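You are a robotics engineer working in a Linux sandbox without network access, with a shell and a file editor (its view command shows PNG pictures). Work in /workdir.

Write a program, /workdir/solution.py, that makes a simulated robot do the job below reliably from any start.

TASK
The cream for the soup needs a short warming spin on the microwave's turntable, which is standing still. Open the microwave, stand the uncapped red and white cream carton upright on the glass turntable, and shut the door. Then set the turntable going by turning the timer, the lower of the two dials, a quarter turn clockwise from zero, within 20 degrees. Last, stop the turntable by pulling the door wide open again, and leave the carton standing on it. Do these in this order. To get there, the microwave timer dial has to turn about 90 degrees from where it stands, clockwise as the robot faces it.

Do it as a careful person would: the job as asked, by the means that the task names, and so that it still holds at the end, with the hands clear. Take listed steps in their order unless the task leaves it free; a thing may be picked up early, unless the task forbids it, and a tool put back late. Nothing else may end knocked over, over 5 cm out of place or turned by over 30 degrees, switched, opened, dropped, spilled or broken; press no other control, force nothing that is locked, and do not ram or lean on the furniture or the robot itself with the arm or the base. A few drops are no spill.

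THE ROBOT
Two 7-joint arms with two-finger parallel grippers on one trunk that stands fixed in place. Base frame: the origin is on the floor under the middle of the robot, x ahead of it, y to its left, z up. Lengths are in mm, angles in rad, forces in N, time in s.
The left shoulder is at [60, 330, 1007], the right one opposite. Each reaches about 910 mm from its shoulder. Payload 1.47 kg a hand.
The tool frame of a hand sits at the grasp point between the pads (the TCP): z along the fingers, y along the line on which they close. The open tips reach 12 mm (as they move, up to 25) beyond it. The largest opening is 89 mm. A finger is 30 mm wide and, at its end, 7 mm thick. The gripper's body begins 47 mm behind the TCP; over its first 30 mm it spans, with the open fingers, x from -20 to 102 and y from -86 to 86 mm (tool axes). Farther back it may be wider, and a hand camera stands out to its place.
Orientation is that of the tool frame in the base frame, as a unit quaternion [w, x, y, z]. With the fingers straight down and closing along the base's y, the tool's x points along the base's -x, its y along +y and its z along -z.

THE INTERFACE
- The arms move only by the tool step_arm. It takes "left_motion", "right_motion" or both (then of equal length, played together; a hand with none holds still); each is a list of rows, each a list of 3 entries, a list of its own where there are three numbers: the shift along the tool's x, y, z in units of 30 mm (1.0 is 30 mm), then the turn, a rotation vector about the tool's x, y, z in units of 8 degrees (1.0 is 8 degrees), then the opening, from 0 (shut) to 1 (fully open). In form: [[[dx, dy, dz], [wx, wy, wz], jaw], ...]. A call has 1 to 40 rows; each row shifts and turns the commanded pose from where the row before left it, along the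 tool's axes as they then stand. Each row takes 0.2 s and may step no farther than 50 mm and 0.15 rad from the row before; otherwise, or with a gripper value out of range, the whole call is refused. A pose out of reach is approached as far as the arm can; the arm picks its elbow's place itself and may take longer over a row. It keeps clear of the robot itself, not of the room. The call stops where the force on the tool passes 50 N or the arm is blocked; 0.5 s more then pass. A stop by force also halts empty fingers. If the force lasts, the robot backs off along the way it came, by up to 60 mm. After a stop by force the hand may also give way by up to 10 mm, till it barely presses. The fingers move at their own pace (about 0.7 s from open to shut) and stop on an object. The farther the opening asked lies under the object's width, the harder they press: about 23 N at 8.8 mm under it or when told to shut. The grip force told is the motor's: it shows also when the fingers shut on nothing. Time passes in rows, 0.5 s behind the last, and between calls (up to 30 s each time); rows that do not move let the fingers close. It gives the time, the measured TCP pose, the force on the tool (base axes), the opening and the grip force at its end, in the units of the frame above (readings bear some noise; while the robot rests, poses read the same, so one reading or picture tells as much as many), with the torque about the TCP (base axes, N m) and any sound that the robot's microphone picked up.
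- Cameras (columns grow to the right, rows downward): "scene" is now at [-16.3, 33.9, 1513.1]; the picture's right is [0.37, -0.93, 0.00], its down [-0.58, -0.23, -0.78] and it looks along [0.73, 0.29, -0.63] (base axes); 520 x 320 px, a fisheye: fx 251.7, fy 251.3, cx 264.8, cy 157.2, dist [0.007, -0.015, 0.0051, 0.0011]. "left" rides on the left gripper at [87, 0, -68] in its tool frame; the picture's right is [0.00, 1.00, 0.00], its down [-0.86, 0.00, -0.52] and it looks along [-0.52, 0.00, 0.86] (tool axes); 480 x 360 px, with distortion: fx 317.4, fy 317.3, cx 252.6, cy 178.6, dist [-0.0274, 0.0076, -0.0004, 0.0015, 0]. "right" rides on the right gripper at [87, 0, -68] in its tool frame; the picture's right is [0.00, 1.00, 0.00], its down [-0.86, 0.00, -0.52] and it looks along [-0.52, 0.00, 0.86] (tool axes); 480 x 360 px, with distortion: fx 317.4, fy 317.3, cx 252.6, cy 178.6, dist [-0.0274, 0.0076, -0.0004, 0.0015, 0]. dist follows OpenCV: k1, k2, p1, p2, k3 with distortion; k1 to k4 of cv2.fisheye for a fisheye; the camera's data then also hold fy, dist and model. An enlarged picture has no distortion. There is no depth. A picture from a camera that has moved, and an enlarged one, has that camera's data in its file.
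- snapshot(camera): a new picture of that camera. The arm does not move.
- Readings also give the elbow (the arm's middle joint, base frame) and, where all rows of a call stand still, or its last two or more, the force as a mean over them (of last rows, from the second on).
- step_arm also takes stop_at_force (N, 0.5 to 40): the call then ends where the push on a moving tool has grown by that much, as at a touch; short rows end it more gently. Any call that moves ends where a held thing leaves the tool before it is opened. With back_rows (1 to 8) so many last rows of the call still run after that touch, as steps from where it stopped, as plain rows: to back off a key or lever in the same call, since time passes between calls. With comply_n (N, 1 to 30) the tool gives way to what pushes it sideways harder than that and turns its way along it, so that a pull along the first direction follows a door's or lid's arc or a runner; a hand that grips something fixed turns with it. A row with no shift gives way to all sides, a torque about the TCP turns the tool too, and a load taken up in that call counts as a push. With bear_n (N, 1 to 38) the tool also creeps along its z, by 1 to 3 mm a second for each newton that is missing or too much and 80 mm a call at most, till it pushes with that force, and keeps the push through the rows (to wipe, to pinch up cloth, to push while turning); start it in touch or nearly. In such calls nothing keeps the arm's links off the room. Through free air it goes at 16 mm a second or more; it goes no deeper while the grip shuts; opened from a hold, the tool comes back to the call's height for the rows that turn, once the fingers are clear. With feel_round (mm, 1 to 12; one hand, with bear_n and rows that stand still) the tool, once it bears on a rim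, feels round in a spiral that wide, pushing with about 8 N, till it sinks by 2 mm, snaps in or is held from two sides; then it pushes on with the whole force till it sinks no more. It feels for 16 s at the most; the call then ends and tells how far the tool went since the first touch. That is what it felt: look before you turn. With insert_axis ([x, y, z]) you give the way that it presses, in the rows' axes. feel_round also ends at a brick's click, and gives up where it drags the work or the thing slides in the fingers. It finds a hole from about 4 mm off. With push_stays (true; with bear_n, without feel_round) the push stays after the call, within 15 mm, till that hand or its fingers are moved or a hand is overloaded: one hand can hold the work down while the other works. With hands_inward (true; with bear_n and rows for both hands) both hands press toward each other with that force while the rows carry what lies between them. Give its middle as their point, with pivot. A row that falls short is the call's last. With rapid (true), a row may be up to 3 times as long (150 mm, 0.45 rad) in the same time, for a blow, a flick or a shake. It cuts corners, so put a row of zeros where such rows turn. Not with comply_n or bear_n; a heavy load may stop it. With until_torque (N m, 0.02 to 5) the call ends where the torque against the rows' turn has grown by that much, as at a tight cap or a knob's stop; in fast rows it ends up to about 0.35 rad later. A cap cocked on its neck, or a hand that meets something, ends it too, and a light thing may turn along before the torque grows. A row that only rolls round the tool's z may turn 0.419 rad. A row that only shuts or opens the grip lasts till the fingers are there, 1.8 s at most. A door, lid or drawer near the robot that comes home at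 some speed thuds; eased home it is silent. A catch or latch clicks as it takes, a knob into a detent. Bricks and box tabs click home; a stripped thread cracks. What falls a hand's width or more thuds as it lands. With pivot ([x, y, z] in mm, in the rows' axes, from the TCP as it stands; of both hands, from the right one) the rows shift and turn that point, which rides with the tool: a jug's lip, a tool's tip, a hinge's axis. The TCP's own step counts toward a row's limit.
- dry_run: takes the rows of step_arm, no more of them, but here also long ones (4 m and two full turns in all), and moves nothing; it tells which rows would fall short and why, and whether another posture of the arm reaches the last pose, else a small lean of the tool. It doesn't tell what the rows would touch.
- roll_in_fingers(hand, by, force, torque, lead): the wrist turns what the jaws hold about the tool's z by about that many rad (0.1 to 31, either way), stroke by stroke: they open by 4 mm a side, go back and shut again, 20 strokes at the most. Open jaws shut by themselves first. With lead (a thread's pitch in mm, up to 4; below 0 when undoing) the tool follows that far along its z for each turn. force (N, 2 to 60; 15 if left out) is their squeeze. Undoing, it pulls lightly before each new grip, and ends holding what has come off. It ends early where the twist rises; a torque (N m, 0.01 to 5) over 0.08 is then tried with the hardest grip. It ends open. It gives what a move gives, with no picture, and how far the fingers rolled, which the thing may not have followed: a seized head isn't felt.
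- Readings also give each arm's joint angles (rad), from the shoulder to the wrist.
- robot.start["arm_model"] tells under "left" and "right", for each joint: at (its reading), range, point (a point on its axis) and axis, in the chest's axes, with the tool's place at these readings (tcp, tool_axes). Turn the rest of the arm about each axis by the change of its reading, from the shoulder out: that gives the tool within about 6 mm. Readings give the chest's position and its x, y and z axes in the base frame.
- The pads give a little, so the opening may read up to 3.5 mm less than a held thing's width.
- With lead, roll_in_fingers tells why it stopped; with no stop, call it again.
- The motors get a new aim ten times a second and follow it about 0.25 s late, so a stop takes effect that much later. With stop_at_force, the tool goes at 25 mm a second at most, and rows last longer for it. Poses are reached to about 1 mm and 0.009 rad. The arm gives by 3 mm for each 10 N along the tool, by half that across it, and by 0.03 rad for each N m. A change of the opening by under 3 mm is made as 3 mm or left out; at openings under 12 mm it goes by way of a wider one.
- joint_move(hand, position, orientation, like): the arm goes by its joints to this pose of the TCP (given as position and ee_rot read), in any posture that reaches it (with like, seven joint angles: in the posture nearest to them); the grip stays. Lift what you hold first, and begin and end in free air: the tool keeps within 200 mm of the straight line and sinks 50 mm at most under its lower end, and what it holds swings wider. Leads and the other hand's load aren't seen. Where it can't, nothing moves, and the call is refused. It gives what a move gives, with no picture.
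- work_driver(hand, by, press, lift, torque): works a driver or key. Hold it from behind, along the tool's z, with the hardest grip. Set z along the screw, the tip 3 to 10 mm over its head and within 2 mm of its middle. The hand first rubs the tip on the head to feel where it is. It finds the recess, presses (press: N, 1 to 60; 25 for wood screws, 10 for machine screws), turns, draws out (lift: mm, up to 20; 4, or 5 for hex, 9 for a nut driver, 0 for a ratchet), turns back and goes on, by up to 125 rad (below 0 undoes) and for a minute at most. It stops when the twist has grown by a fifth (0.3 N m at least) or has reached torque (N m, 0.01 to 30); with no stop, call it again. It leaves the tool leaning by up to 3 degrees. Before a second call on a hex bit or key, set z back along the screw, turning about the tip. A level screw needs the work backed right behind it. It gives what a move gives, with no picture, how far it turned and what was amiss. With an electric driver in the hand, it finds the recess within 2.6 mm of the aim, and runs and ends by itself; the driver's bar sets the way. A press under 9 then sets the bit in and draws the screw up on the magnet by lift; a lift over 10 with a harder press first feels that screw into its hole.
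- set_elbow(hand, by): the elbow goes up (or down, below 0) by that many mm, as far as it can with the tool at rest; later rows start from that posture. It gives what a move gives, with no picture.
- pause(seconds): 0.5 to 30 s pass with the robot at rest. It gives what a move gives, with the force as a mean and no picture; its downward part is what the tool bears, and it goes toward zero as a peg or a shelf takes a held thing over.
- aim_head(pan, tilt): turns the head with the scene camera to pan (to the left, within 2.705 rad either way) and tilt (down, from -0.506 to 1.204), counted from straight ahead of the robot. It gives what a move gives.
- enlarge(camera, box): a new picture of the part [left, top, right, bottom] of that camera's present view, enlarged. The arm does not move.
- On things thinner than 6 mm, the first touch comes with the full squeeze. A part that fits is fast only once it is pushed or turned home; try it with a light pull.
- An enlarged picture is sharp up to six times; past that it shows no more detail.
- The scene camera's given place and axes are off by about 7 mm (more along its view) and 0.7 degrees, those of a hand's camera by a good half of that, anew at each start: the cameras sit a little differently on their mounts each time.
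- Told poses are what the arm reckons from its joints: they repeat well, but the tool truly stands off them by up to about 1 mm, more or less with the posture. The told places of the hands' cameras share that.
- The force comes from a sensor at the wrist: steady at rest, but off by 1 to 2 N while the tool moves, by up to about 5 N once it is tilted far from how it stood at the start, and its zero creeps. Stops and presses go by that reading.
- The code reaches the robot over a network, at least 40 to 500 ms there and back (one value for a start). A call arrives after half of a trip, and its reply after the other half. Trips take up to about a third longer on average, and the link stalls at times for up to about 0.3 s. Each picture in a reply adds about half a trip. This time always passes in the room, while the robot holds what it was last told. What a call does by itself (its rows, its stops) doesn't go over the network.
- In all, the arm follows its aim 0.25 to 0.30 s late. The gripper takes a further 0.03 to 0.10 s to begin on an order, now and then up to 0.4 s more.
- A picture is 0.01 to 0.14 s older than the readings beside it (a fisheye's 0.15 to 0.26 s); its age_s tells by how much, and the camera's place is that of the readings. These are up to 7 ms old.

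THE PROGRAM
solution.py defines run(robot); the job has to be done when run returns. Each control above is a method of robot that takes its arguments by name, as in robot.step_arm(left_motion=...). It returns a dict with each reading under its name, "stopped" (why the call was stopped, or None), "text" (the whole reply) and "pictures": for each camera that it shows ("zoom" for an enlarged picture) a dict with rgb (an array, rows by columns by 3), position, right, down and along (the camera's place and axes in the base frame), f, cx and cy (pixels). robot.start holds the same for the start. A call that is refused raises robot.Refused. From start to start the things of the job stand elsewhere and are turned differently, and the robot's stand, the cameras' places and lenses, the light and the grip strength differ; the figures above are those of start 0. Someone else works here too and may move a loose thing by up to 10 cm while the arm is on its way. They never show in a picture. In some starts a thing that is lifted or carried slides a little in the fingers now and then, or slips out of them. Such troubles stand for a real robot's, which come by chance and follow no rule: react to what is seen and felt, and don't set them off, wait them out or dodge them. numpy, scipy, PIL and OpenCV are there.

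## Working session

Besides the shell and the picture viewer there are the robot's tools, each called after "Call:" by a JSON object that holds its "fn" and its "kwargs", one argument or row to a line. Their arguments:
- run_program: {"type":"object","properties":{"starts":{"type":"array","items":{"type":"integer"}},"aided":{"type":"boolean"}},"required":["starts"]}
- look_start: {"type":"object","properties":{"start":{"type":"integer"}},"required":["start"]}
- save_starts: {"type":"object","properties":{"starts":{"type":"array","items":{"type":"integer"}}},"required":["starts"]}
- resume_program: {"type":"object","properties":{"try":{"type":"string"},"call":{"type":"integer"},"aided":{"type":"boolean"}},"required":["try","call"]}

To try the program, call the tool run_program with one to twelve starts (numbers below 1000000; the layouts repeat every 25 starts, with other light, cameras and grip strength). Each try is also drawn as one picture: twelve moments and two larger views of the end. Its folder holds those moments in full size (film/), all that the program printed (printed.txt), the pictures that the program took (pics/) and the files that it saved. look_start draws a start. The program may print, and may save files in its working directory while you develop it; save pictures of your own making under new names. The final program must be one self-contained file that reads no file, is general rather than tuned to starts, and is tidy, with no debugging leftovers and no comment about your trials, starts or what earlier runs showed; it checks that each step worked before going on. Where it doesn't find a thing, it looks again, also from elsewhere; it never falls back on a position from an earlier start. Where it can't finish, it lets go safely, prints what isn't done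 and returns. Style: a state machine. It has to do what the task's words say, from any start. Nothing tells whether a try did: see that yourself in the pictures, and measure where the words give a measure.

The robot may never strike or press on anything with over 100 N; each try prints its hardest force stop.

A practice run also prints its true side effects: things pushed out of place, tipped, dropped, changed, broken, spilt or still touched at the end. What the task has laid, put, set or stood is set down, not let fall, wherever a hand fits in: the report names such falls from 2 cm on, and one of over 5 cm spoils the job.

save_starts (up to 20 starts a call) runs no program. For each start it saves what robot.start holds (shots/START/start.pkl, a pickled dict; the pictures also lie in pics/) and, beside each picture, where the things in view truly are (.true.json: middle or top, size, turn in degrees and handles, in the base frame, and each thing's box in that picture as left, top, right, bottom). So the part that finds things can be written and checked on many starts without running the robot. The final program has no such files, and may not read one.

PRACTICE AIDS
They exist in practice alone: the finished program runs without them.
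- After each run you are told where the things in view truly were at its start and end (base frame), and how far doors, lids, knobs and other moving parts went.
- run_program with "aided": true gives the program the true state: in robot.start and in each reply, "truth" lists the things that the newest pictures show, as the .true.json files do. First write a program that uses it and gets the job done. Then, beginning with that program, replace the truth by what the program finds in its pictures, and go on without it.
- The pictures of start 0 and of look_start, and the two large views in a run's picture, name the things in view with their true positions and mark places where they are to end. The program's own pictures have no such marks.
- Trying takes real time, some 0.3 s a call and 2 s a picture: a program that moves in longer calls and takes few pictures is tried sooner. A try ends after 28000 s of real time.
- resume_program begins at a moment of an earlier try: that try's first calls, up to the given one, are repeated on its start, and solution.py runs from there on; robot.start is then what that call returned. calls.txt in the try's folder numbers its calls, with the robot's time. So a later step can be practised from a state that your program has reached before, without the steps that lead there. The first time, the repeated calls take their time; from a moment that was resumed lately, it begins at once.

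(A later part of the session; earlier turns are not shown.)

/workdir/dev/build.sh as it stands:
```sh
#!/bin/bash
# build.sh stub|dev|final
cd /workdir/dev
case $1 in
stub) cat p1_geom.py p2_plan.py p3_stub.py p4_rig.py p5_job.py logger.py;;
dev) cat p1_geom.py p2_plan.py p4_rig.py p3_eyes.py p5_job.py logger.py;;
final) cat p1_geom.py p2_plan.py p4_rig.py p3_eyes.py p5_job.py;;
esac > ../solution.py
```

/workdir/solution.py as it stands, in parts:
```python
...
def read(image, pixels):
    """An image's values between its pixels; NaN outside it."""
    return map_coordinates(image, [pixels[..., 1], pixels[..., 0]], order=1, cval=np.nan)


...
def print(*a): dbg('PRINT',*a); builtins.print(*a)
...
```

Call:
{"fn": "run_program", "kwargs": {
  "starts": [12,19,11,20,0,14,3,9],
  "aided": true
}}

```text
start 12: the program ran to its end; ended at 375 s after 236 calls; force stops 0; side effects: none; picture: runs/017_start12/film.png
truly, at the start (base frame, mm): microwave door middle [496.0, -446.0, 1051.0], turned to 0.0 degrees (shut 0.0, open 100.0); light cream carton middle [612.0, -166.0, 976.0], turned -20.0 degrees; microwave timer dial middle [314.0, -588.0, 1007.0], turned to 0.0 degrees (shut 0.0, open 300.0); microwave power dial middle [314.0, -588.0, 1104.0], turned to 180.0 degrees (shut 0.0, open 180.0)
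truly, at the end (base frame, mm): microwave door middle [480.0, -199.0, 1051.0], turned to 91.6 degrees (shut 0.0, open 100.0); light cream carton middle [613.0, -569.0, 1028.0], turned 160.0 degrees; microwave plate top [607.0, -569.0, 962.0], turned 77.0 degrees; microwave timer dial middle [314.0, -588.0, 1007.0], turned to 89.1 degrees (shut 0.0, open 300.0); microwave power dial middle [314.0, -588.0, 1104.0], turned to 180.0 degrees (shut 0.0, open 180.0)
truly, parts that move: microwave door turns from 0 (shut) to 100 (open) degrees: 0 at the start, 0 to 92.2 on the way, 91.6 at the end; microwave timer dial turns from 0 (shut) to 300 (open) degrees: 0 at the start, 0 to 98.7 on the way, 89.1 at the end; microwave power dial turns from 0 (shut) to 180 (open) degrees: 180 at the start, 180 to 180 on the way, 180 at the end; microwave turntable turns from 0 (shut) to 90 (open) degrees: 0 at the start, -0.4 to 1292.2 on the way, 1292.2 at the end
FAULT move to ([-157.  -281.5    0. ] 152.6)
Done: the carton has had its spin, and stands on the turntable behind the open door.

start 19: the program ran to its end; ended at 329 s after 238 calls; force stops 0; side effects: none; picture: runs/017_start19/film.png
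truly, at the start (base frame, mm): microwave door middle [461.0, -481.0, 1051.0], turned to 0.0 degrees (shut 0.0, open 100.0); light cream carton middle [609.0, -98.0, 976.0], turned 94.0 degrees; microwave timer dial middle [279.0, -624.0, 1007.0], turned to 0.0 degrees (shut 0.0, open 300.0); microwave power dial middle [279.0, -624.0, 1104.0], turned to 180.0 degrees (shut 0.0, open 180.0)
truly, at the end (base frame, mm): microwave door middle [445.0, -234.0, 1051.0], turned to 91.9 degrees (shut 0.0, open 100.0); light cream carton middle [552.0, -609.0, 1028.0], turned 42.0 degrees; microwave plate top [572.0, -604.0, 962.0], turned -75.0 degrees; microwave timer dial middle [279.0, -624.0, 1007.0], turned to 89.6 degrees (shut 0.0, open 300.0); microwave power dial middle [279.0, -624.0, 1104.0], turned to 180.0 degrees (shut 0.0, open 180.0)
truly, parts that move: microwave door turns from 0 (shut) to 100 (open) degrees: 0 at the start, 0 to 92 on the way, 91.9 at the end; microwave timer dial turns from 0 (shut) to 300 (open) degrees: 0 at the start, 0 to 98.2 on the way, 89.6 at the end; microwave power dial turns from 0 (shut) to 180 (open) degrees: 180 at the start, 180 to 180 on the way, 180 at the end; microwave turntable turns from 0 (shut) to 90 (open) degrees: 0 at the start, 0 to 1140.2 on the way, 1140.2 at the end
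FAULT move to ([ -94.5 -423.5    0. ] 55.3)
Done: the carton has had its spin, and stands on the turntable behind the open door.

start 11: the program ran to its end; ended at 410 s after 225 calls; force stops 0; side effects: none; picture: runs/017_start11/film.png
truly, at the start (base frame, mm): microwave door middle [461.0, -481.0, 1051.0], turned to 0.0 degrees (shut 0.0, open 100.0); light cream carton middle [614.0, -110.0, 976.0], turned -1.0 degrees; microwave timer dial middle [279.0, -624.0, 1007.0], turned to 0.0 degrees (shut 0.0, open 300.0); microwave power dial middle [279.0, -624.0, 1104.0], turned to 180.0 degrees (shut 0.0, open 180.0); microwave turntable middle [572.0, -604.0, 958.0], turned to 0.0 degrees (shut 0.0, open 90.0)
truly, at the end (base frame, mm): microwave door middle [445.0, -234.0, 1051.0], turned to 91.9 degrees (shut 0.0, open 100.0); light cream carton middle [581.0, -595.0, 1028.0], turned -110.0 degrees; microwave plate top [572.0, -604.0, 962.0], turned 129.0 degrees; microwave timer dial middle [279.0, -624.0, 1007.0], turned to 89.6 degrees (shut 0.0, open 300.0); microwave power dial middle [279.0, -624.0, 1104.0], turned to 180.0 degrees (shut 0.0, open 180.0)
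truly, parts that move: microwave door turns from 0 (shut) to 100 (open) degrees: 0 at the start, 0 to 91.9 on the way, 91.9 at the end; microwave timer dial turns from 0 (shut) to 300 (open) degrees: 0 at the start, 0 to 99.4 on the way, 89.6 at the end; microwave power dial turns from 0 (shut) to 180 (open) degrees: 180 at the start, 179.9 to 180 on the way, 180 at the end; microwave turntable turns from 0 (shut) to 90 (open) degrees: 0 at the start, 0 to 1344.1 on the way, 1344.1 at the end
FAULT move to ([ -89.8 -392.5    0. ] 74.2)
Done: the carton has had its spin, and stands on the turntable behind the open door.

start 20: the program ran to its end; ended at 424 s after 296 calls; force stops 0; side effects: none; picture: runs/017_start20/film.png
truly, at the start (base frame, mm): microwave door middle [461.0, -481.0, 1051.0], turned to 0.0 degrees (shut 0.0, open 100.0); light cream carton middle [519.0, -198.0, 976.0], turned -133.0 degrees; microwave plate top [572.0, -604.0, 962.0], turned -135.0 degrees; microwave timer dial middle [279.0, -624.0, 1007.0], turned to 0.0 degrees (shut 0.0, open 300.0); microwave turntable middle [572.0, -604.0, 958.0], turned to 0.0 degrees (shut 0.0, open 90.0)
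truly, at the end (base frame, mm): microwave door middle [445.0, -233.0, 1051.0], turned to 92.1 degrees (shut 0.0, open 100.0); light cream carton middle [571.0, -601.0, 1028.0], turned 117.0 degrees; microwave plate top [572.0, -604.0, 962.0], turned -180.0 degrees; microwave timer dial middle [279.0, -624.0, 1007.0], turned to 90.5 degrees (shut 0.0, open 300.0); microwave power dial middle [279.0, -624.0, 1104.0], turned to 180.0 degrees (shut 0.0, open 180.0)
truly, parts that move: microwave door turns from 0 (shut) to 100 (open) degrees: 0 at the start, 0 to 92.1 on the way, 92.1 at the end; microwave timer dial turns from 0 (shut) to 300 (open) degrees: 0 at the start, 0 to 98.3 on the way, 90.5 at the end; microwave turntable turns from 0 (shut) to 90 (open) degrees: 0 at the start, 0 to 1035.5 on the way, 1035.5 at the end; microwave power dial turns from 0 (shut) to 180 (open) degrees: 180 at the start, 180 to 180 on the way, 180 at the end
FAULT move to ([-118.8 -307.9    0. ] 35.8)
Trouble in load_carton: the carton has slipped in the fingers
Done: the carton has had its spin, and stands on the turntable behind the open door.

start 0: the program ran to its end; ended at 330 s after 204 calls; force stops 0; side effects: none; picture: runs/017_start0/film.png
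truly, at the start (base frame, mm): microwave door middle [666.0, 86.0, 1051.0], turned to 0.0 degrees (shut 0.0, open 100.0); light cream carton middle [534.0, 443.0, 976.0], turned -101.0 degrees; microwave plate top [831.0, 78.0, 962.0], turned -90.0 degrees; microwave timer dial middle [638.0, -143.0, 1007.0], turned to 0.0 degrees (shut 0.0, open 300.0)
truly, at the end (base frame, mm): microwave door middle [480.0, 248.0, 1051.0], turned to 91.3 degrees (shut 0.0, open 100.0); light cream carton middle [830.0, 72.0, 1028.0], turned -81.0 degrees; microwave plate top [831.0, 78.0, 962.0], turned -11.0 degrees; microwave timer dial middle [638.0, -143.0, 1007.0], turned to 90.2 degrees (shut 0.0, open 300.0)
truly, parts that move: microwave door turns from 0 (shut) to 100 (open) degrees: 0 at the start, 0 to 91.4 on the way, 91.3 at the end; microwave timer dial turns from 0 (shut) to 300 (open) degrees: 0 at the start, 0 to 98.6 on the way, 90.2 at the end; microwave power dial turns from 0 (shut) to 180 (open) degrees: 180 at the start, 180 to 180 on the way, 180 at the end; microwave turntable turns from 0 (shut) to 90 (open) degrees: 0 at the start, 0 to 1158.6 on the way, 1158.6 at the end
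FAULT move to ([-149.1 -272.     0. ] 46.5)
Done: the carton has had its spin, and stands on the turntable behind the open door.

start 14: the program ran to its end; ended at 401 s after 204 calls; force stops 0; side effects: none; picture: runs/017_start14/film.png
truly, at the start (base frame, mm): microwave door middle [616.0, -114.0, 1051.0], turned to 0.0 degrees (shut 0.0, open 100.0); light cream carton middle [554.0, 194.0, 976.0], turned -148.0 degrees; microwave timer dial middle [589.0, -343.0, 1007.0], turned to 0.0 degrees (shut 0.0, open 300.0); microwave power dial middle [589.0, -343.0, 1104.0], turned to 180.0 degrees (shut 0.0, open 180.0)
truly, at the end (base frame, mm): microwave door middle [430.0, 50.0, 1051.0], turned to 92.1 degrees (shut 0.0, open 100.0); light cream carton middle [782.0, -121.0, 1028.0], turned 53.0 degrees; microwave plate top [782.0, -122.0, 962.0], turned 69.0 degrees; microwave timer dial middle [589.0, -343.0, 1007.0], turned to 88.8 degrees (shut 0.0, open 300.0); microwave power dial middle [589.0, -343.0, 1104.0], turned to 180.0 degrees (shut 0.0, open 180.0)
truly, parts that move: microwave door turns from 0 (shut) to 100 (open) degrees: 0 at the start, 0 to 92.1 on the way, 92.1 at the end; microwave timer dial turns from 0 (shut) to 300 (open) degrees: 0 at the start, 0 to 98.3 on the way, 88.8 at the end; microwave power dial turns from 0 (shut) to 180 (open) degrees: 180 at the start, 180 to 180 on the way, 180 at the end; microwave turntable turns from 0 (shut) to 90 (open) degrees: 0 at the start, 0 to 1238.6 on the way, 1238.6 at the end
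FAULT move to ([-190.1 -277.7    0. ] 157.1)
Done: the carton has had its spin, and stands on the turntable behind the open door.

start 3: the program ran to its end; ended at 308 s after 214 calls; force stops 0; side effects: none; picture: runs/017_start3/film.png
truly, at the start (base frame, mm): microwave door middle [616.0, 36.0, 1051.0], turned to 0.0 degrees (shut 0.0, open 100.0); light cream carton middle [454.0, 351.0, 976.0], turned 149.0 degrees; microwave timer dial middle [588.0, -193.0, 1007.0], turned to 0.0 degrees (shut 0.0, open 300.0); microwave power dial middle [588.0, -193.0, 1104.0], turned to 180.0 degrees (shut 0.0, open 180.0)
truly, at the end (base frame, mm): microwave door middle [430.0, 201.0, 1051.0], turned to 92.4 degrees (shut 0.0, open 100.0); light cream carton middle [769.0, 26.0, 1028.0], turned -153.0 degrees; microwave timer dial middle [588.0, -193.0, 1007.0], turned to 90.0 degrees (shut 0.0, open 300.0)
truly, parts that move: microwave door turns from 0 (shut) to 100 (open) degrees: 0 at the start, 0 to 92.4 on the way, 92.4 at the end; microwave timer dial turns from 0 (shut) to 300 (open) degrees: 0 at the start, 0 to 98.2 on the way, 90 at the end; microwave power dial turns from 0 (shut) to 180 (open) degrees: 180 at the start, 180 to 180 on the way, 180 at the end; microwave turntable turns from 0 (shut) to 90 (open) degrees: 0 at the start, 0 to 1090 on the way, 1090 at the end
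FAULT move to ([-118. -294.    0.] 101.6)
Done: the carton has had its spin, and stands on the turntable behind the open door.

start 9: the program ran to its end; ended at 364 s after 206 calls; force stops 0; side effects: none; picture: runs/017_start9/film.png
truly, at the start (base frame, mm): microwave door middle [666.0, -64.0, 1051.0], turned to 0.0 degrees (shut 0.0, open 100.0); light cream carton middle [593.0, 366.0, 976.0], turned 68.0 degrees; microwave timer dial middle [638.0, -293.0, 1007.0], turned to 0.0 degrees (shut 0.0, open 300.0); microwave power dial middle [638.0, -293.0, 1104.0], turned to 180.0 degrees (shut 0.0, open 180.0)
truly, at the end (base frame, mm): microwave door middle [480.0, 100.0, 1051.0], turned to 92.2 degrees (shut 0.0, open 100.0); light cream carton middle [833.0, -73.0, 1028.0], turned 38.0 degrees; microwave plate top [831.0, -72.0, 962.0], turned -133.0 degrees; microwave timer dial middle [638.0, -293.0, 1007.0], turned to 90.1 degrees (shut 0.0, open 300.0)
truly, parts that move: microwave door turns from 0 (shut) to 100 (open) degrees: 0 at the start, 0 to 92.2 on the way, 92.2 at the end; microwave timer dial turns from 0 (shut) to 300 (open) degrees: 0 at the start, 0 to 97.9 on the way, 90.1 at the end; microwave power dial turns from 0 (shut) to 180 (open) degrees: 180 at the start, 180 to 180 on the way, 180 at the end; microwave turntable turns from 0 (shut) to 90 (open) degrees: 0 at the start, 0 to 1036.5 on the way, 1036.5 at the end
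FAULT move to ([ -84.3 -369.3    0. ] 177.6)
Trouble in set_timer: the posture that the arm has taken leaves too little room
Done: the carton has had its spin, and stands on the turntable behind the open door.
```

```bash
cd /workdir; dev/build.sh final; wc solution.py; awk 'length>120{print FILENAME": "FNR": "length}' solution.py; python -m pyflakes solution.py 2>&1 | head; python - <<'E'
import ast,re,collections
s=open('/workdir/solution.py').read(); t=ast.parse(s)
words=collections.Counter(re.findall(r'[A-Za-z_]\w*',s))
names=set()
for n in ast.walk(t):
    if isinstance(n,(ast.FunctionDef,ast.ClassDef)): names.add(n.name)
    if isinstance(n,ast.Name) and isinstance(n.ctx,ast.Store): names.add(n.id)
    if isinstance(n,ast.Attribute) and isinstance(n.ctx,ast.Store): names.add(n.attr)
    if isinstance(n,ast.alias): names.add(n.asname or n.name)
    if isinstance(n,ast.arg): names.add(n.arg)
print([n for n in names if words[n]<2])
for f in ast.walk(t):
    if isinstance(f,ast.FunctionDef):
        st={n.id for n in ast.walk(f) if isinstance(n,ast.Name) and isinstance(n.ctx,ast.Store)}|{a.arg for a in f.args.args}
        ld={n.id for n in ast.walk(f) if isinstance(n,ast.Name) and isinstance(n.ctx,ast.Load)}
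        u=st-ld-{'_','self'}
        if u: print(f.name,u)
E
grep -n -i -E "truth|open\(|debug|start [0-9]|trial|pickle" solution.py; grep -n "#" solution.py
```

```text
 1623  9609 77713 solution.py
python3.13: No module named pyflakes
[]
legs {'choice'}
settle {'choice'}
1156:        trial = View(view.picture, view.camera, view.mount, errors[view.camera], view.balls)
1158:            new = ([trace(trial, fingers, None, reach)] if fingers else
1159:                   [trace(trial, edges, oven, reach) for edges in (WINDOW, FOOT, DOOR_GAP)])
1161:            trial.error = errors[view.camera]
20:WORKTOP = 910.0     # the usual height of a worktop, where the search for the oven begins
22:# The microwave, in the oven frame.
27:OPENING = 92 * DEG  # how far the door is pulled open
28:RIDGE = 31.0        # how far the ridge of a dial stands out
30:# The carton: half its width, and the heights of its red top and of its spout.
34:# ---------------------------------------------------------------- geometry
105:# ---------------------------------------------------------------- the arms
107:# Balls that cover the right arm when all joints read zero: link, place from the shoulder, radius.
116:# Balls that cover the hand, in the tool frame: place, radius, share of the gap by which y grows.
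124:# The room that each ball should have around it: the links need more than the hand.
194:# ---------------------------------------------------------------- the room
208:    (330, 900, -2000, 2000, 0, 2000), (0, 30, -455, -343, 0, 268),      # oven, wall and panel
209:    (-2000, 900, -1500, -950, -910, 2000))                              # side wall
284:# ---------------------------------------------------------------- paths and their planning
329:    GAP = FULL_GAP      # the opening of the fingers on their way in and out
344:    # bearing of the camera, its dip, its distance, camera below, change of the bearing
366:    # pitch, camera below, height of the grip, swivel when shut, its bulge half way, swivel when open
395:    # yaw at the grip, pitch, turn on the way, share of that turn before and after the lane
434:    INNER_GAP, SLIM_GAP = 78.0, 20.0    # the openings for letting go in the oven and for leaving it
435:    # yaw at the grip, pitch, the place and yaw before the oven, y and yaw in its mouth, x and yaw inside
479:    # roll about the dial's axis at the grip, tilt of the tool about the line on which the fingers close
637:# ---------------------------------------------------------------- the robot
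778:# ---------------------------------------------------------------- pictures
790:        # Wood and lamplight have more green than blue; the carton's red has not.
852:# ---------------------------------------------------------------- seeing the oven
882:# The outline of the open fingers as the hand's camera sees it, in the tool frame.
889:# How far the cameras may sit off their told places.
1014:# ---------------------------------------------------------------- seeing the carton
1019:    lines = (((27.8, -26.5, top), (27.8, 26.5, top), (-1, 0, 0), UP, 6),            # top
1021:             ((27.8, -27, top), (27.8, 0, 94), (0, 1, 1), (1, 0, 0), 5),            # ear
1023:             ((-26, 27, 54), (26, 27, 54), (0, 0, -1), (0, 1, 0), 4),               # band at the foot
1030:    rows += [(16.5 * way + (top + 1) * UP, way, UP) for way in heading(np.arange(6) * np.pi / 6)]   # spout
1104:# ---------------------------------------------------------------- the eyes
1238:# ---------------------------------------------------------------- the job
1240:# A posture of either arm that is clear of the worktop and out of the head's view.
1242:# Places beside the door's sweep where the carton can wait for the door to be opened.
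1245:# The timer runs back slowly, so it is set a little past the quarter turn.
1248:# Margins of a plan that end the search for it, and that still allow it.
1266:        self.current = None     # the plan in hand
1282:    # ------------------------------------------------------------ states
1436:    # ------------------------------------------------------------ getting about
1526:    # ------------------------------------------------------------ the carton, the door and the timer
```

Call:
{"fn": "run_program", "kwargs": {
  "starts": [200,201,202,204,206,207,208,210,211,212,219,220]
}}

```text
start 200: the program ran to its end; ended at 299 s after 206 calls; force stops 0; side effects: none; picture: runs/018_start200/film.png
truly, at the start (base frame, mm): microwave door middle [666.0, 86.0, 1051.0], turned to 0.0 degrees (shut 0.0, open 100.0); light cream carton middle [534.0, 443.0, 976.0], turned -101.0 degrees; microwave timer dial middle [638.0, -143.0, 1007.0], turned to 0.0 degrees (shut 0.0, open 300.0); microwave power dial middle [638.0, -143.0, 1104.0], turned to 180.0 degrees (shut 0.0, open 180.0)
truly, at the end (base frame, mm): microwave door middle [480.0, 251.0, 1051.0], turned to 92.4 degrees (shut 0.0, open 100.0); light cream carton middle [834.0, 75.0, 1028.0], turned -177.0 degrees; microwave plate top [831.0, 78.0, 962.0], turned -168.0 degrees; microwave timer dial middle [638.0, -143.0, 1007.0], turned to 91.3 degrees (shut 0.0, open 300.0)
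truly, parts that move: microwave door turns from 0 (shut) to 100 (open) degrees: 0 at the start, 0 to 92.4 on the way, 92.4 at the end; microwave timer dial turns from 0 (shut) to 300 (open) degrees: 0 at the start, 0 to 98.3 on the way, 91.3 at the end; microwave power dial turns from 0 (shut) to 180 (open) degrees: 180 at the start, 180 to 180 on the way, 180 at the end; microwave turntable turns from 0 (shut) to 90 (open) degrees: 0 at the start, 0 to 1001.5 on the way, 1001.5 at the end
Trouble in load_carton: the carton has slipped in the fingers
Done: the carton has had its spin, and stands on the turntable behind the open door.

start 201: the program ran to its end; ended at 285 s after 171 calls; force stops 0; side effects: none; picture: runs/018_start201/film.png
truly, at the start (base frame, mm): microwave door middle [666.0, 36.0, 1051.0], turned to 0.0 degrees (shut 0.0, open 100.0); light cream carton middle [540.0, 327.0, 976.0], turned -39.0 degrees; microwave timer dial middle [638.0, -193.0, 1007.0], turned to 0.0 degrees (shut 0.0, open 300.0)
truly, at the end (base frame, mm): microwave door middle [480.0, 200.0, 1051.0], turned to 92.2 degrees (shut 0.0, open 100.0); light cream carton middle [829.0, 25.0, 1028.0], turned 70.0 degrees; microwave plate top [831.0, 28.0, 962.0], turned -5.0 degrees; microwave timer dial middle [638.0, -193.0, 1007.0], turned to 89.8 degrees (shut 0.0, open 300.0)
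truly, parts that move: microwave door turns from 0 (shut) to 100 (open) degrees: 0 at the start, 0 to 92.5 on the way, 92.2 at the end; microwave timer dial turns from 0 (shut) to 300 (open) degrees: 0 at the start, 0 to 98.3 on the way, 89.8 at the end; microwave power dial turns from 0 (shut) to 180 (open) degrees: 180 at the start, 180 to 180 on the way, 180 at the end; microwave turntable turns from 0 (shut) to 90 (open) degrees: 0 at the start, 0 to 1165.2 on the way, 1165.2 at the end
Done: the carton has had its spin, and stands on the turntable behind the open door.

start 202: the program ran to its end; ended at 291 s after 167 calls; force stops 0; side effects: none; picture: runs/018_start202/film.png
truly, at the start (base frame, mm): microwave door middle [666.0, 36.0, 1051.0], turned to 0.0 degrees (shut 0.0, open 100.0); light cream carton middle [639.0, 439.0, 976.0], turned 151.0 degrees; microwave timer dial middle [639.0, -193.0, 1007.0], turned to 0.0 degrees (shut 0.0, open 300.0); microwave power dial middle [639.0, -193.0, 1104.0], turned to 180.0 degrees (shut 0.0, open 180.0)
truly, at the end (base frame, mm): microwave door middle [480.0, 201.0, 1051.0], turned to 92.2 degrees (shut 0.0, open 100.0); light cream carton middle [830.0, 28.0, 1028.0], turned -127.0 degrees; microwave plate top [831.0, 28.0, 962.0], turned -25.0 degrees; microwave timer dial middle [639.0, -193.0, 1007.0], turned to 90.5 degrees (shut 0.0, open 300.0)
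truly, parts that move: microwave door turns from 0 (shut) to 100 (open) degrees: 0 at the start, 0 to 92.2 on the way, 92.2 at the end; microwave timer dial turns from 0 (shut) to 300 (open) degrees: 0 at the start, 0 to 98.8 on the way, 90.5 at the end; microwave power dial turns from 0 (shut) to 180 (open) degrees: 180 at the start, 180 to 180 on the way, 180 at the end; microwave turntable turns from 0 (shut) to 90 (open) degrees: 0 at the start, 0 to 1144.8 on the way, 1144.8 at the end
Done: the carton has had its spin, and stands on the turntable behind the open door.

start 204: the program ran to its end; ended at 290 s after 168 calls; force stops 0; side effects: none; picture: runs/018_start204/film.png
truly, at the start (base frame, mm): microwave door middle [666.0, -64.0, 1051.0], turned to 0.0 degrees (shut 0.0, open 100.0); light cream carton middle [553.0, 220.0, 976.0], turned -31.0 degrees; microwave timer dial middle [638.0, -293.0, 1007.0], turned to 0.0 degrees (shut 0.0, open 300.0); microwave power dial middle [638.0, -293.0, 1104.0], turned to 180.0 degrees (shut 0.0, open 180.0)
truly, at the end (base frame, mm): microwave door middle [480.0, 100.0, 1051.0], turned to 92.0 degrees (shut 0.0, open 100.0); light cream carton middle [831.0, -75.0, 1028.0], turned 58.0 degrees; microwave plate top [831.0, -72.0, 962.0], turned -16.0 degrees; microwave timer dial middle [638.0, -293.0, 1007.0], turned to 89.9 degrees (shut 0.0, open 300.0)
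truly, parts that move: microwave door turns from 0 (shut) to 100 (open) degrees: 0 at the start, 0 to 92 on the way, 92 at the end; microwave timer dial turns from 0 (shut) to 300 (open) degrees: 0 at the start, 0 to 98.4 on the way, 89.9 at the end; microwave power dial turns from 0 (shut) to 180 (open) degrees: 180 at the start, 180 to 180 on the way, 180 at the end; microwave turntable turns from 0 (shut) to 90 (open) degrees: 0 at the start, 0 to 1154 on the way, 1154 at the end
Done: the carton has had its spin, and stands on the turntable behind the open door.

start 206: the program ran to its end; ended at 279 s after 180 calls; force stops 0; side effects: none; picture: runs/018_start206/film.png
truly, at the start (base frame, mm): microwave door middle [616.0, 36.0, 1051.0], turned to 0.0 degrees (shut 0.0, open 100.0); light cream carton middle [562.0, 436.0, 976.0], turned 172.0 degrees; microwave plate top [781.0, 28.0, 962.0], turned -90.0 degrees; microwave timer dial middle [588.0, -193.0, 1007.0], turned to 0.0 degrees (shut 0.0, open 300.0); microwave power dial middle [588.0, -193.0, 1104.0], turned to 180.0 degrees (shut 0.0, open 180.0)
truly, at the end (base frame, mm): microwave door middle [430.0, 200.0, 1051.0], turned to 92.0 degrees (shut 0.0, open 100.0); light cream carton middle [781.0, 26.0, 1028.0], turned -111.0 degrees; microwave plate top [781.0, 28.0, 962.0], turned -3.0 degrees; microwave timer dial middle [588.0, -193.0, 1007.0], turned to 89.9 degrees (shut 0.0, open 300.0)
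truly, parts that move: microwave door turns from 0 (shut) to 100 (open) degrees: 0 at the start, 0 to 92.2 on the way, 92 at the end; microwave timer dial turns from 0 (shut) to 300 (open) degrees: 0 at the start, 0 to 98.6 on the way, 89.9 at the end; microwave power dial turns from 0 (shut) to 180 (open) degrees: 180 at the start, 180 to 180 on the way, 180 at the end; microwave turntable turns from 0 (shut) to 90 (open) degrees: 0 at the start, 0 to 1166.5 on the way, 1166.5 at the end
Done: the carton has had its spin, and stands on the turntable behind the open door.

start 207: the program ran to its end; ended at 261 s after 168 calls; force stops 0; side effects: none; picture: runs/018_start207/film.png
truly, at the start (base frame, mm): microwave door middle [666.0, 36.0, 1051.0], turned to 0.0 degrees (shut 0.0, open 100.0); light cream carton middle [592.0, 332.0, 976.0], turned 68.0 degrees; microwave timer dial middle [638.0, -193.0, 1007.0], turned to 0.0 degrees (shut 0.0, open 300.0); microwave power dial middle [638.0, -193.0, 1104.0], turned to 180.0 degrees (shut 0.0, open 180.0)
truly, at the end (base frame, mm): microwave door middle [480.0, 200.0, 1051.0], turned to 92.1 degrees (shut 0.0, open 100.0); light cream carton middle [832.0, 29.0, 1028.0], turned 18.0 degrees; microwave plate top [831.0, 28.0, 962.0], turned -145.0 degrees; microwave timer dial middle [638.0, -193.0, 1007.0], turned to 90.4 degrees (shut 0.0, open 300.0)
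truly, parts that move: microwave door turns from 0 (shut) to 100 (open) degrees: 0 at the start, 0 to 92.1 on the way, 92.1 at the end; microwave timer dial turns from 0 (shut) to 300 (open) degrees: 0 at the start, 0 to 98 on the way, 90.4 at the end; microwave power dial turns from 0 (shut) to 180 (open) degrees: 180 at the start, 180 to 180 on the way, 180 at the end; microwave turntable turns from 0 (shut) to 90 (open) degrees: 0 at the start, 0 to 1025.3 on the way, 1025.3 at the end
Done: the carton has had its spin, and stands on the turntable behind the open door.

start 208: the program ran to its end; ended at 333 s after 211 calls; force stops 0; side effects: none; picture: runs/018_start208/film.png
truly, at the start (base frame, mm): microwave door middle [616.0, 36.0, 1051.0], turned to 0.0 degrees (shut 0.0, open 100.0); light cream carton middle [463.0, 317.0, 976.0], turned 157.0 degrees; microwave timer dial middle [589.0, -193.0, 1007.0], turned to 0.0 degrees (shut 0.0, open 300.0); microwave power dial middle [589.0, -193.0, 1104.0], turned to 180.0 degrees (shut 0.0, open 180.0)
truly, at the end (base frame, mm): microwave door middle [430.0, 202.0, 1051.0], turned to 92.6 degrees (shut 0.0, open 100.0); light cream carton middle [785.0, 28.0, 1028.0], turned 35.0 degrees; microwave plate top [781.0, 28.0, 962.0], turned 140.0 degrees; microwave timer dial middle [589.0, -193.0, 1007.0], turned to 88.9 degrees (shut 0.0, open 300.0)
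truly, parts that move: microwave door turns from 0 (shut) to 100 (open) degrees: 0 at the start, 0 to 92.6 on the way, 92.6 at the end; microwave timer dial turns from 0 (shut) to 300 (open) degrees: 0 at the start, 0 to 98.7 on the way, 88.9 at the end; microwave power dial turns from 0 (shut) to 180 (open) degrees: 180 at the start, 180 to 180 on the way, 180 at the end; microwave turntable turns from 0 (shut) to 90 (open) degrees: 0 at the start, 0 to 1309.7 on the way, 1309.7 at the end
Trouble in shift_carton: the carton has slipped in the fingers
Done: the carton has had its spin, and stands on the turntable behind the open door.

start 210: the program ran to its end; ended at 293 s after 173 calls; force stops 0; side effects: none; picture: runs/018_start210/film.png
truly, at the start (base frame, mm): microwave door middle [616.0, -14.0, 1051.0], turned to 0.0 degrees (shut 0.0, open 100.0); light cream carton middle [486.0, 304.0, 976.0], turned 158.0 degrees; microwave plate top [782.0, -22.0, 962.0], turned -90.0 degrees; microwave timer dial middle [589.0, -243.0, 1007.0], turned to 0.0 degrees (shut 0.0, open 300.0); microwave power dial middle [589.0, -243.0, 1104.0], turned to 180.0 degrees (shut 0.0, open 180.0)
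truly, at the end (base frame, mm): microwave door middle [430.0, 151.0, 1051.0], turned to 92.4 degrees (shut 0.0, open 100.0); light cream carton middle [780.0, -24.0, 1028.0], turned -116.0 degrees; microwave plate top [782.0, -22.0, 962.0], turned -11.0 degrees; microwave timer dial middle [589.0, -243.0, 1007.0], turned to 90.1 degrees (shut 0.0, open 300.0)
truly, parts that move: microwave door turns from 0 (shut) to 100 (open) degrees: 0 at the start, 0 to 92.4 on the way, 92.4 at the end; microwave timer dial turns from 0 (shut) to 300 (open) degrees: 0 at the start, 0 to 98.5 on the way, 90.1 at the end; microwave power dial turns from 0 (shut) to 180 (open) degrees: 180 at the start, 180 to 180 on the way, 180 at the end; microwave turntable turns from 0 (shut) to 90 (open) degrees: 0 at the start, 0 to 1159.3 on the way, 1159.3 at the end
Done: the carton has had its spin, and stands on the turntable behind the open door.

start 211: the program ran to its end; ended at 340 s after 191 calls; force stops 0; side effects: none; picture: runs/018_start211/film.png
truly, at the start (base frame, mm): microwave door middle [461.0, -481.0, 1051.0], turned to 0.0 degrees (shut 0.0, open 100.0); light cream carton middle [614.0, -110.0, 976.0], turned -1.0 degrees; microwave timer dial middle [279.0, -624.0, 1007.0], turned to 0.0 degrees (shut 0.0, open 300.0)
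truly, at the end (base frame, mm): microwave door middle [445.0, -233.0, 1051.0], turned to 92.1 degrees (shut 0.0, open 100.0); light cream carton middle [585.0, -604.0, 1028.0], turned 131.0 degrees; microwave plate top [572.0, -604.0, 962.0], turned 104.0 degrees; microwave timer dial middle [279.0, -624.0, 1007.0], turned to 89.1 degrees (shut 0.0, open 300.0); microwave power dial middle [279.0, -624.0, 1104.0], turned to 180.0 degrees (shut 0.0, open 180.0)
truly, parts that move: microwave door turns from 0 (shut) to 100 (open) degrees: 0 at the start, 0 to 92.1 on the way, 92.1 at the end; microwave timer dial turns from 0 (shut) to 300 (open) degrees: 0 at the start, 0 to 98.9 on the way, 89.1 at the end; microwave power dial turns from 0 (shut) to 180 (open) degrees: 180 at the start, 180 to 180 on the way, 180 at the end; microwave turntable turns from 0 (shut) to 90 (open) degrees: 0 at the start, 0 to 1319 on the way, 1319 at the end
Done: the carton has had its spin, and stands on the turntable behind the open door.

start 212: the program ran to its end; ended at 373 s after 226 calls; force stops 0; side effects: none; picture: runs/018_start212/film.png
truly, at the start (base frame, mm): microwave door middle [496.0, -446.0, 1051.0], turned to 0.0 degrees (shut 0.0, open 100.0); light cream carton middle [612.0, -166.0, 976.0], turned -20.0 degrees; microwave timer dial middle [314.0, -588.0, 1007.0], turned to 0.0 degrees (shut 0.0, open 300.0); microwave power dial middle [314.0, -588.0, 1104.0], turned to 180.0 degrees (shut 0.0, open 180.0); microwave turntable middle [607.0, -569.0, 958.0], turned to 0.0 degrees (shut 0.0, open 90.0)
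truly, at the end (base frame, mm): microwave door middle [481.0, -198.0, 1051.0], turned to 92.1 degrees (shut 0.0, open 100.0); light cream carton middle [604.0, -570.0, 1028.0], turned 70.0 degrees; microwave plate top [607.0, -569.0, 962.0], turned -6.0 degrees; microwave timer dial middle [314.0, -588.0, 1007.0], turned to 89.4 degrees (shut 0.0, open 300.0); microwave power dial middle [314.0, -588.0, 1104.0], turned to 180.0 degrees (shut 0.0, open 180.0)
truly, parts that move: microwave door turns from 0 (shut) to 100 (open) degrees: 0 at the start, 0 to 92.1 on the way, 92.1 at the end; microwave timer dial turns from 0 (shut) to 300 (open) degrees: 0 at the start, 0 to 98.5 on the way, 89.4 at the end; microwave power dial turns from 0 (shut) to 180 (open) degrees: 180 at the start, 180 to 180 on the way, 180 at the end; microwave turntable turns from 0 (shut) to 90 (open) degrees: 0 at the start, 0 to 1209.4 on the way, 1209.4 at the end
Trouble in shut_door: the posture that the arm has taken leaves too little room
Done: the carton has had its spin, and stands on the turntable behind the open door.

start 219: the program ran to its end; ended at 337 s after 181 calls; force stops 0; side effects: none; picture: runs/018_start219/film.png
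truly, at the start (base frame, mm): microwave door middle [461.0, -481.0, 1051.0], turned to 0.0 degrees (shut 0.0, open 100.0); light cream carton middle [609.0, -98.0, 976.0], turned 94.0 degrees; microwave timer dial middle [279.0, -624.0, 1007.0], turned to 0.0 degrees (shut 0.0, open 300.0); microwave power dial middle [279.0, -624.0, 1104.0], turned to 180.0 degrees (shut 0.0, open 180.0)
truly, at the end (base frame, mm): microwave door middle [445.0, -233.0, 1051.0], turned to 91.9 degrees (shut 0.0, open 100.0); light cream carton middle [581.0, -626.0, 1028.0], turned -124.0 degrees; microwave plate top [572.0, -604.0, 962.0], turned 23.0 degrees; microwave timer dial middle [279.0, -624.0, 1007.0], turned to 89.2 degrees (shut 0.0, open 300.0); microwave power dial middle [279.0, -624.0, 1104.0], turned to 180.0 degrees (shut 0.0, open 180.0)
truly, parts that move: microwave door turns from 0 (shut) to 100 (open) degrees: 0 at the start, 0 to 92 on the way, 91.9 at the end; microwave timer dial turns from 0 (shut) to 300 (open) degrees: 0 at the start, 0 to 98 on the way, 89.2 at the end; microwave power dial turns from 0 (shut) to 180 (open) degrees: 180 at the start, 180 to 180 on the way, 180 at the end; microwave turntable turns from 0 (shut) to 90 (open) degrees: 0 at the start, 0 to 1238.5 on the way, 1238.5 at the end
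Done: the carton has had its spin, and stands on the turntable behind the open door.

start 220: the program ran to its end; ended at 320 s after 208 calls; force stops 0; side effects: none; picture: runs/018_start220/film.png
truly, at the start (base frame, mm): microwave door middle [461.0, -481.0, 1051.0], turned to 0.0 degrees (shut 0.0, open 100.0); light cream carton middle [519.0, -198.0, 976.0], turned -133.0 degrees; microwave timer dial middle [279.0, -624.0, 1007.0], turned to 0.0 degrees (shut 0.0, open 300.0); microwave power dial middle [279.0, -624.0, 1104.0], turned to 180.0 degrees (shut 0.0, open 180.0); microwave turntable middle [572.0, -604.0, 958.0], turned to 0.0 degrees (shut 0.0, open 90.0)
truly, at the end (base frame, mm): microwave door middle [445.0, -233.0, 1051.0], turned to 92.0 degrees (shut 0.0, open 100.0); light cream carton middle [557.0, -620.0, 1028.0], turned 167.0 degrees; microwave plate top [572.0, -604.0, 962.0], turned -42.0 degrees; microwave timer dial middle [279.0, -624.0, 1007.0], turned to 89.9 degrees (shut 0.0, open 300.0); microwave power dial middle [279.0, -624.0, 1104.0], turned to 180.0 degrees (shut 0.0, open 180.0)
truly, parts that move: microwave door turns from 0 (shut) to 100 (open) degrees: 0 at the start, 0 to 92.1 on the way, 92 at the end; microwave timer dial turns from 0 (shut) to 300 (open) degrees: 0 at the start, 0 to 98.4 on the way, 89.9 at the end; microwave power dial turns from 0 (shut) to 180 (open) degrees: 180 at the start, 180 to 180 on the way, 180 at the end; microwave turntable turns from 0 (shut) to 90 (open) degrees: 0 at the start, 0 to 1173.2 on the way, 1173.2 at the end
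Done: the carton has had its spin, and stands on the turntable behind the open door.
```

View /workdir/runs/018_start200/film.png

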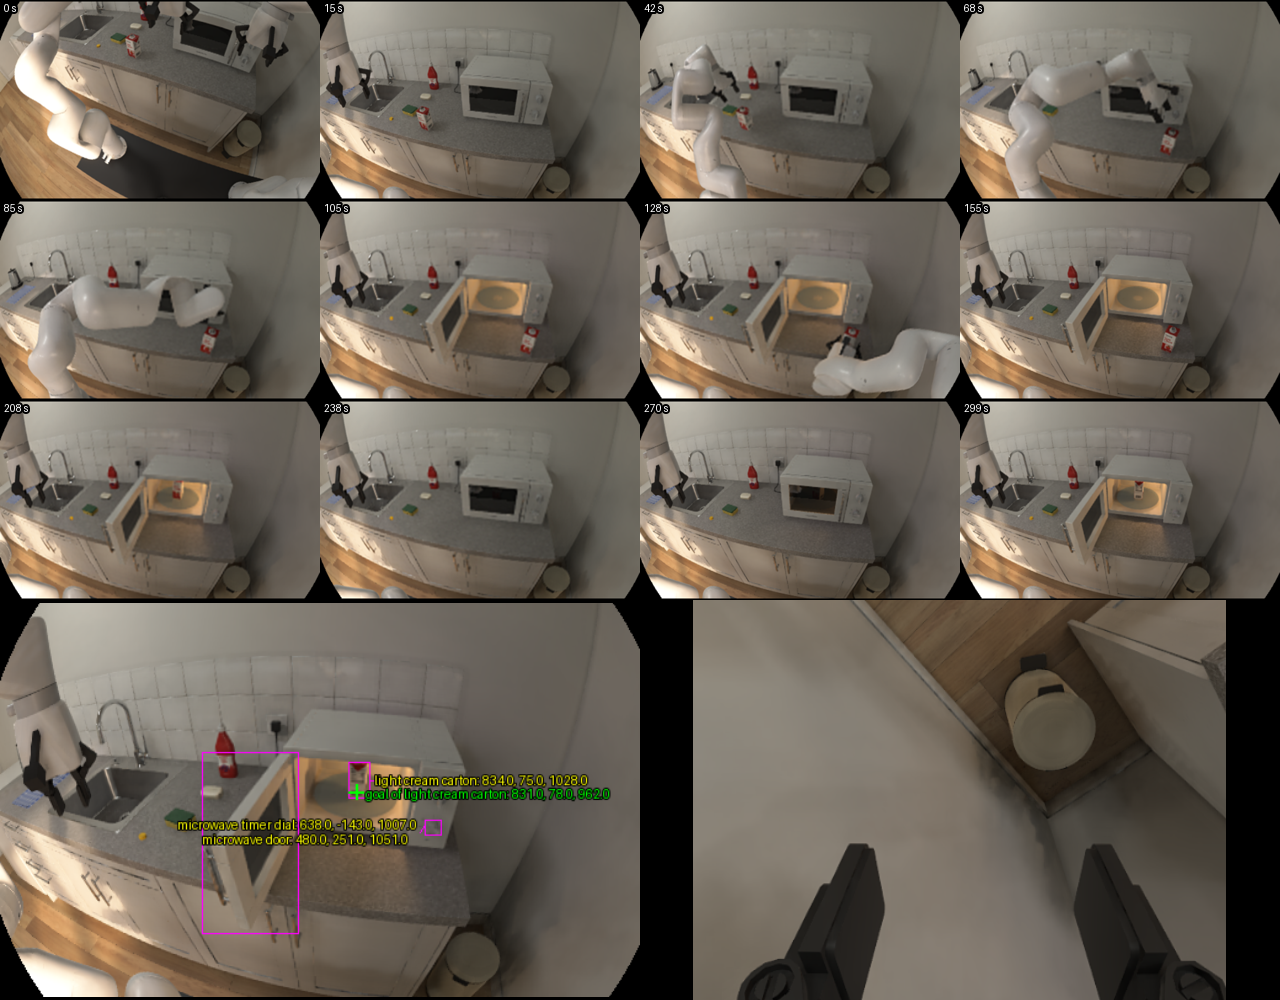

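View /workdir/runs/018_start219/film.png

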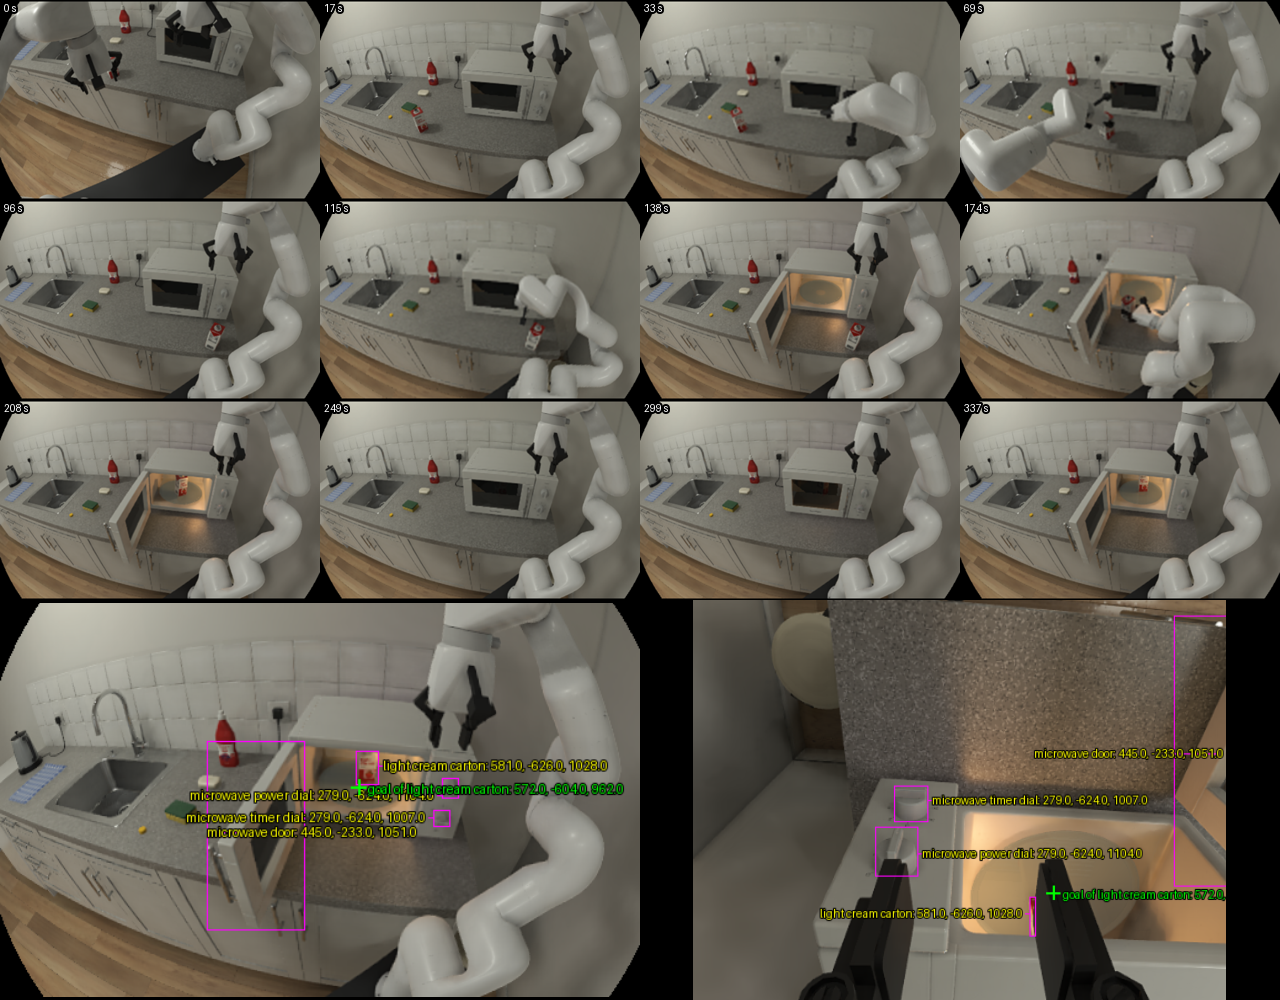

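```bash
cd /workdir; cp solution.py dev/final_018.py; grep -il -E "thud|crack" runs/018*/calls.txt; head -c 900 runs/018_start200/calls.txt
```

```text
1 0.8 s step_arm
2 1.7 s step_arm
3 3.9 s step_arm
4 4.8 s joint_move
5 6.7 s step_arm
6 8.0 s joint_move
7 9.2 s step_arm
8 10.2 s joint_move
9 11.5 s aim_head
10 11.5 s snapshot
11 13.3 s aim_head
12 13.4 s snapshot
13 13.4 s enlarge
14 13.6 s snapshot
15 13.7 s snapshot
16 14.9 s aim_head
17 14.9 s snapshot
18 15.0 s enlarge
19 16.1 s aim_head
20 16.1 s snapshot
21 16.6 s enlarge
22 20.6 s step_arm
23 21.9 s joint_move
24 21.9 s dry_run
25 22.7 s step_arm
26 22.7 s snapshot
27 24.8 s step_arm
28 24.9 s snapshot
29 35.7 s step_arm
30 36.7 s joint_move
31 38.2 s step_arm
32 39.5 s joint_move
33 42.3 s step_arm
34 43.4 s joint_move
35 43.5 s dry_run
36 44.3 s step_arm
37 44.3 s snapshot
38 45.6 s step_arm
39 45.7 s snapshot
40 47.0 s step_arm
41 47.1 s snapshot
42 48.6 s step_arm
43 50.3 s step_arm
44 52.7 s step_arm
45 52.8 s snapshot
46 56.0 s step_arm
47 56.0 s snapshot
48 59.3 s step
```

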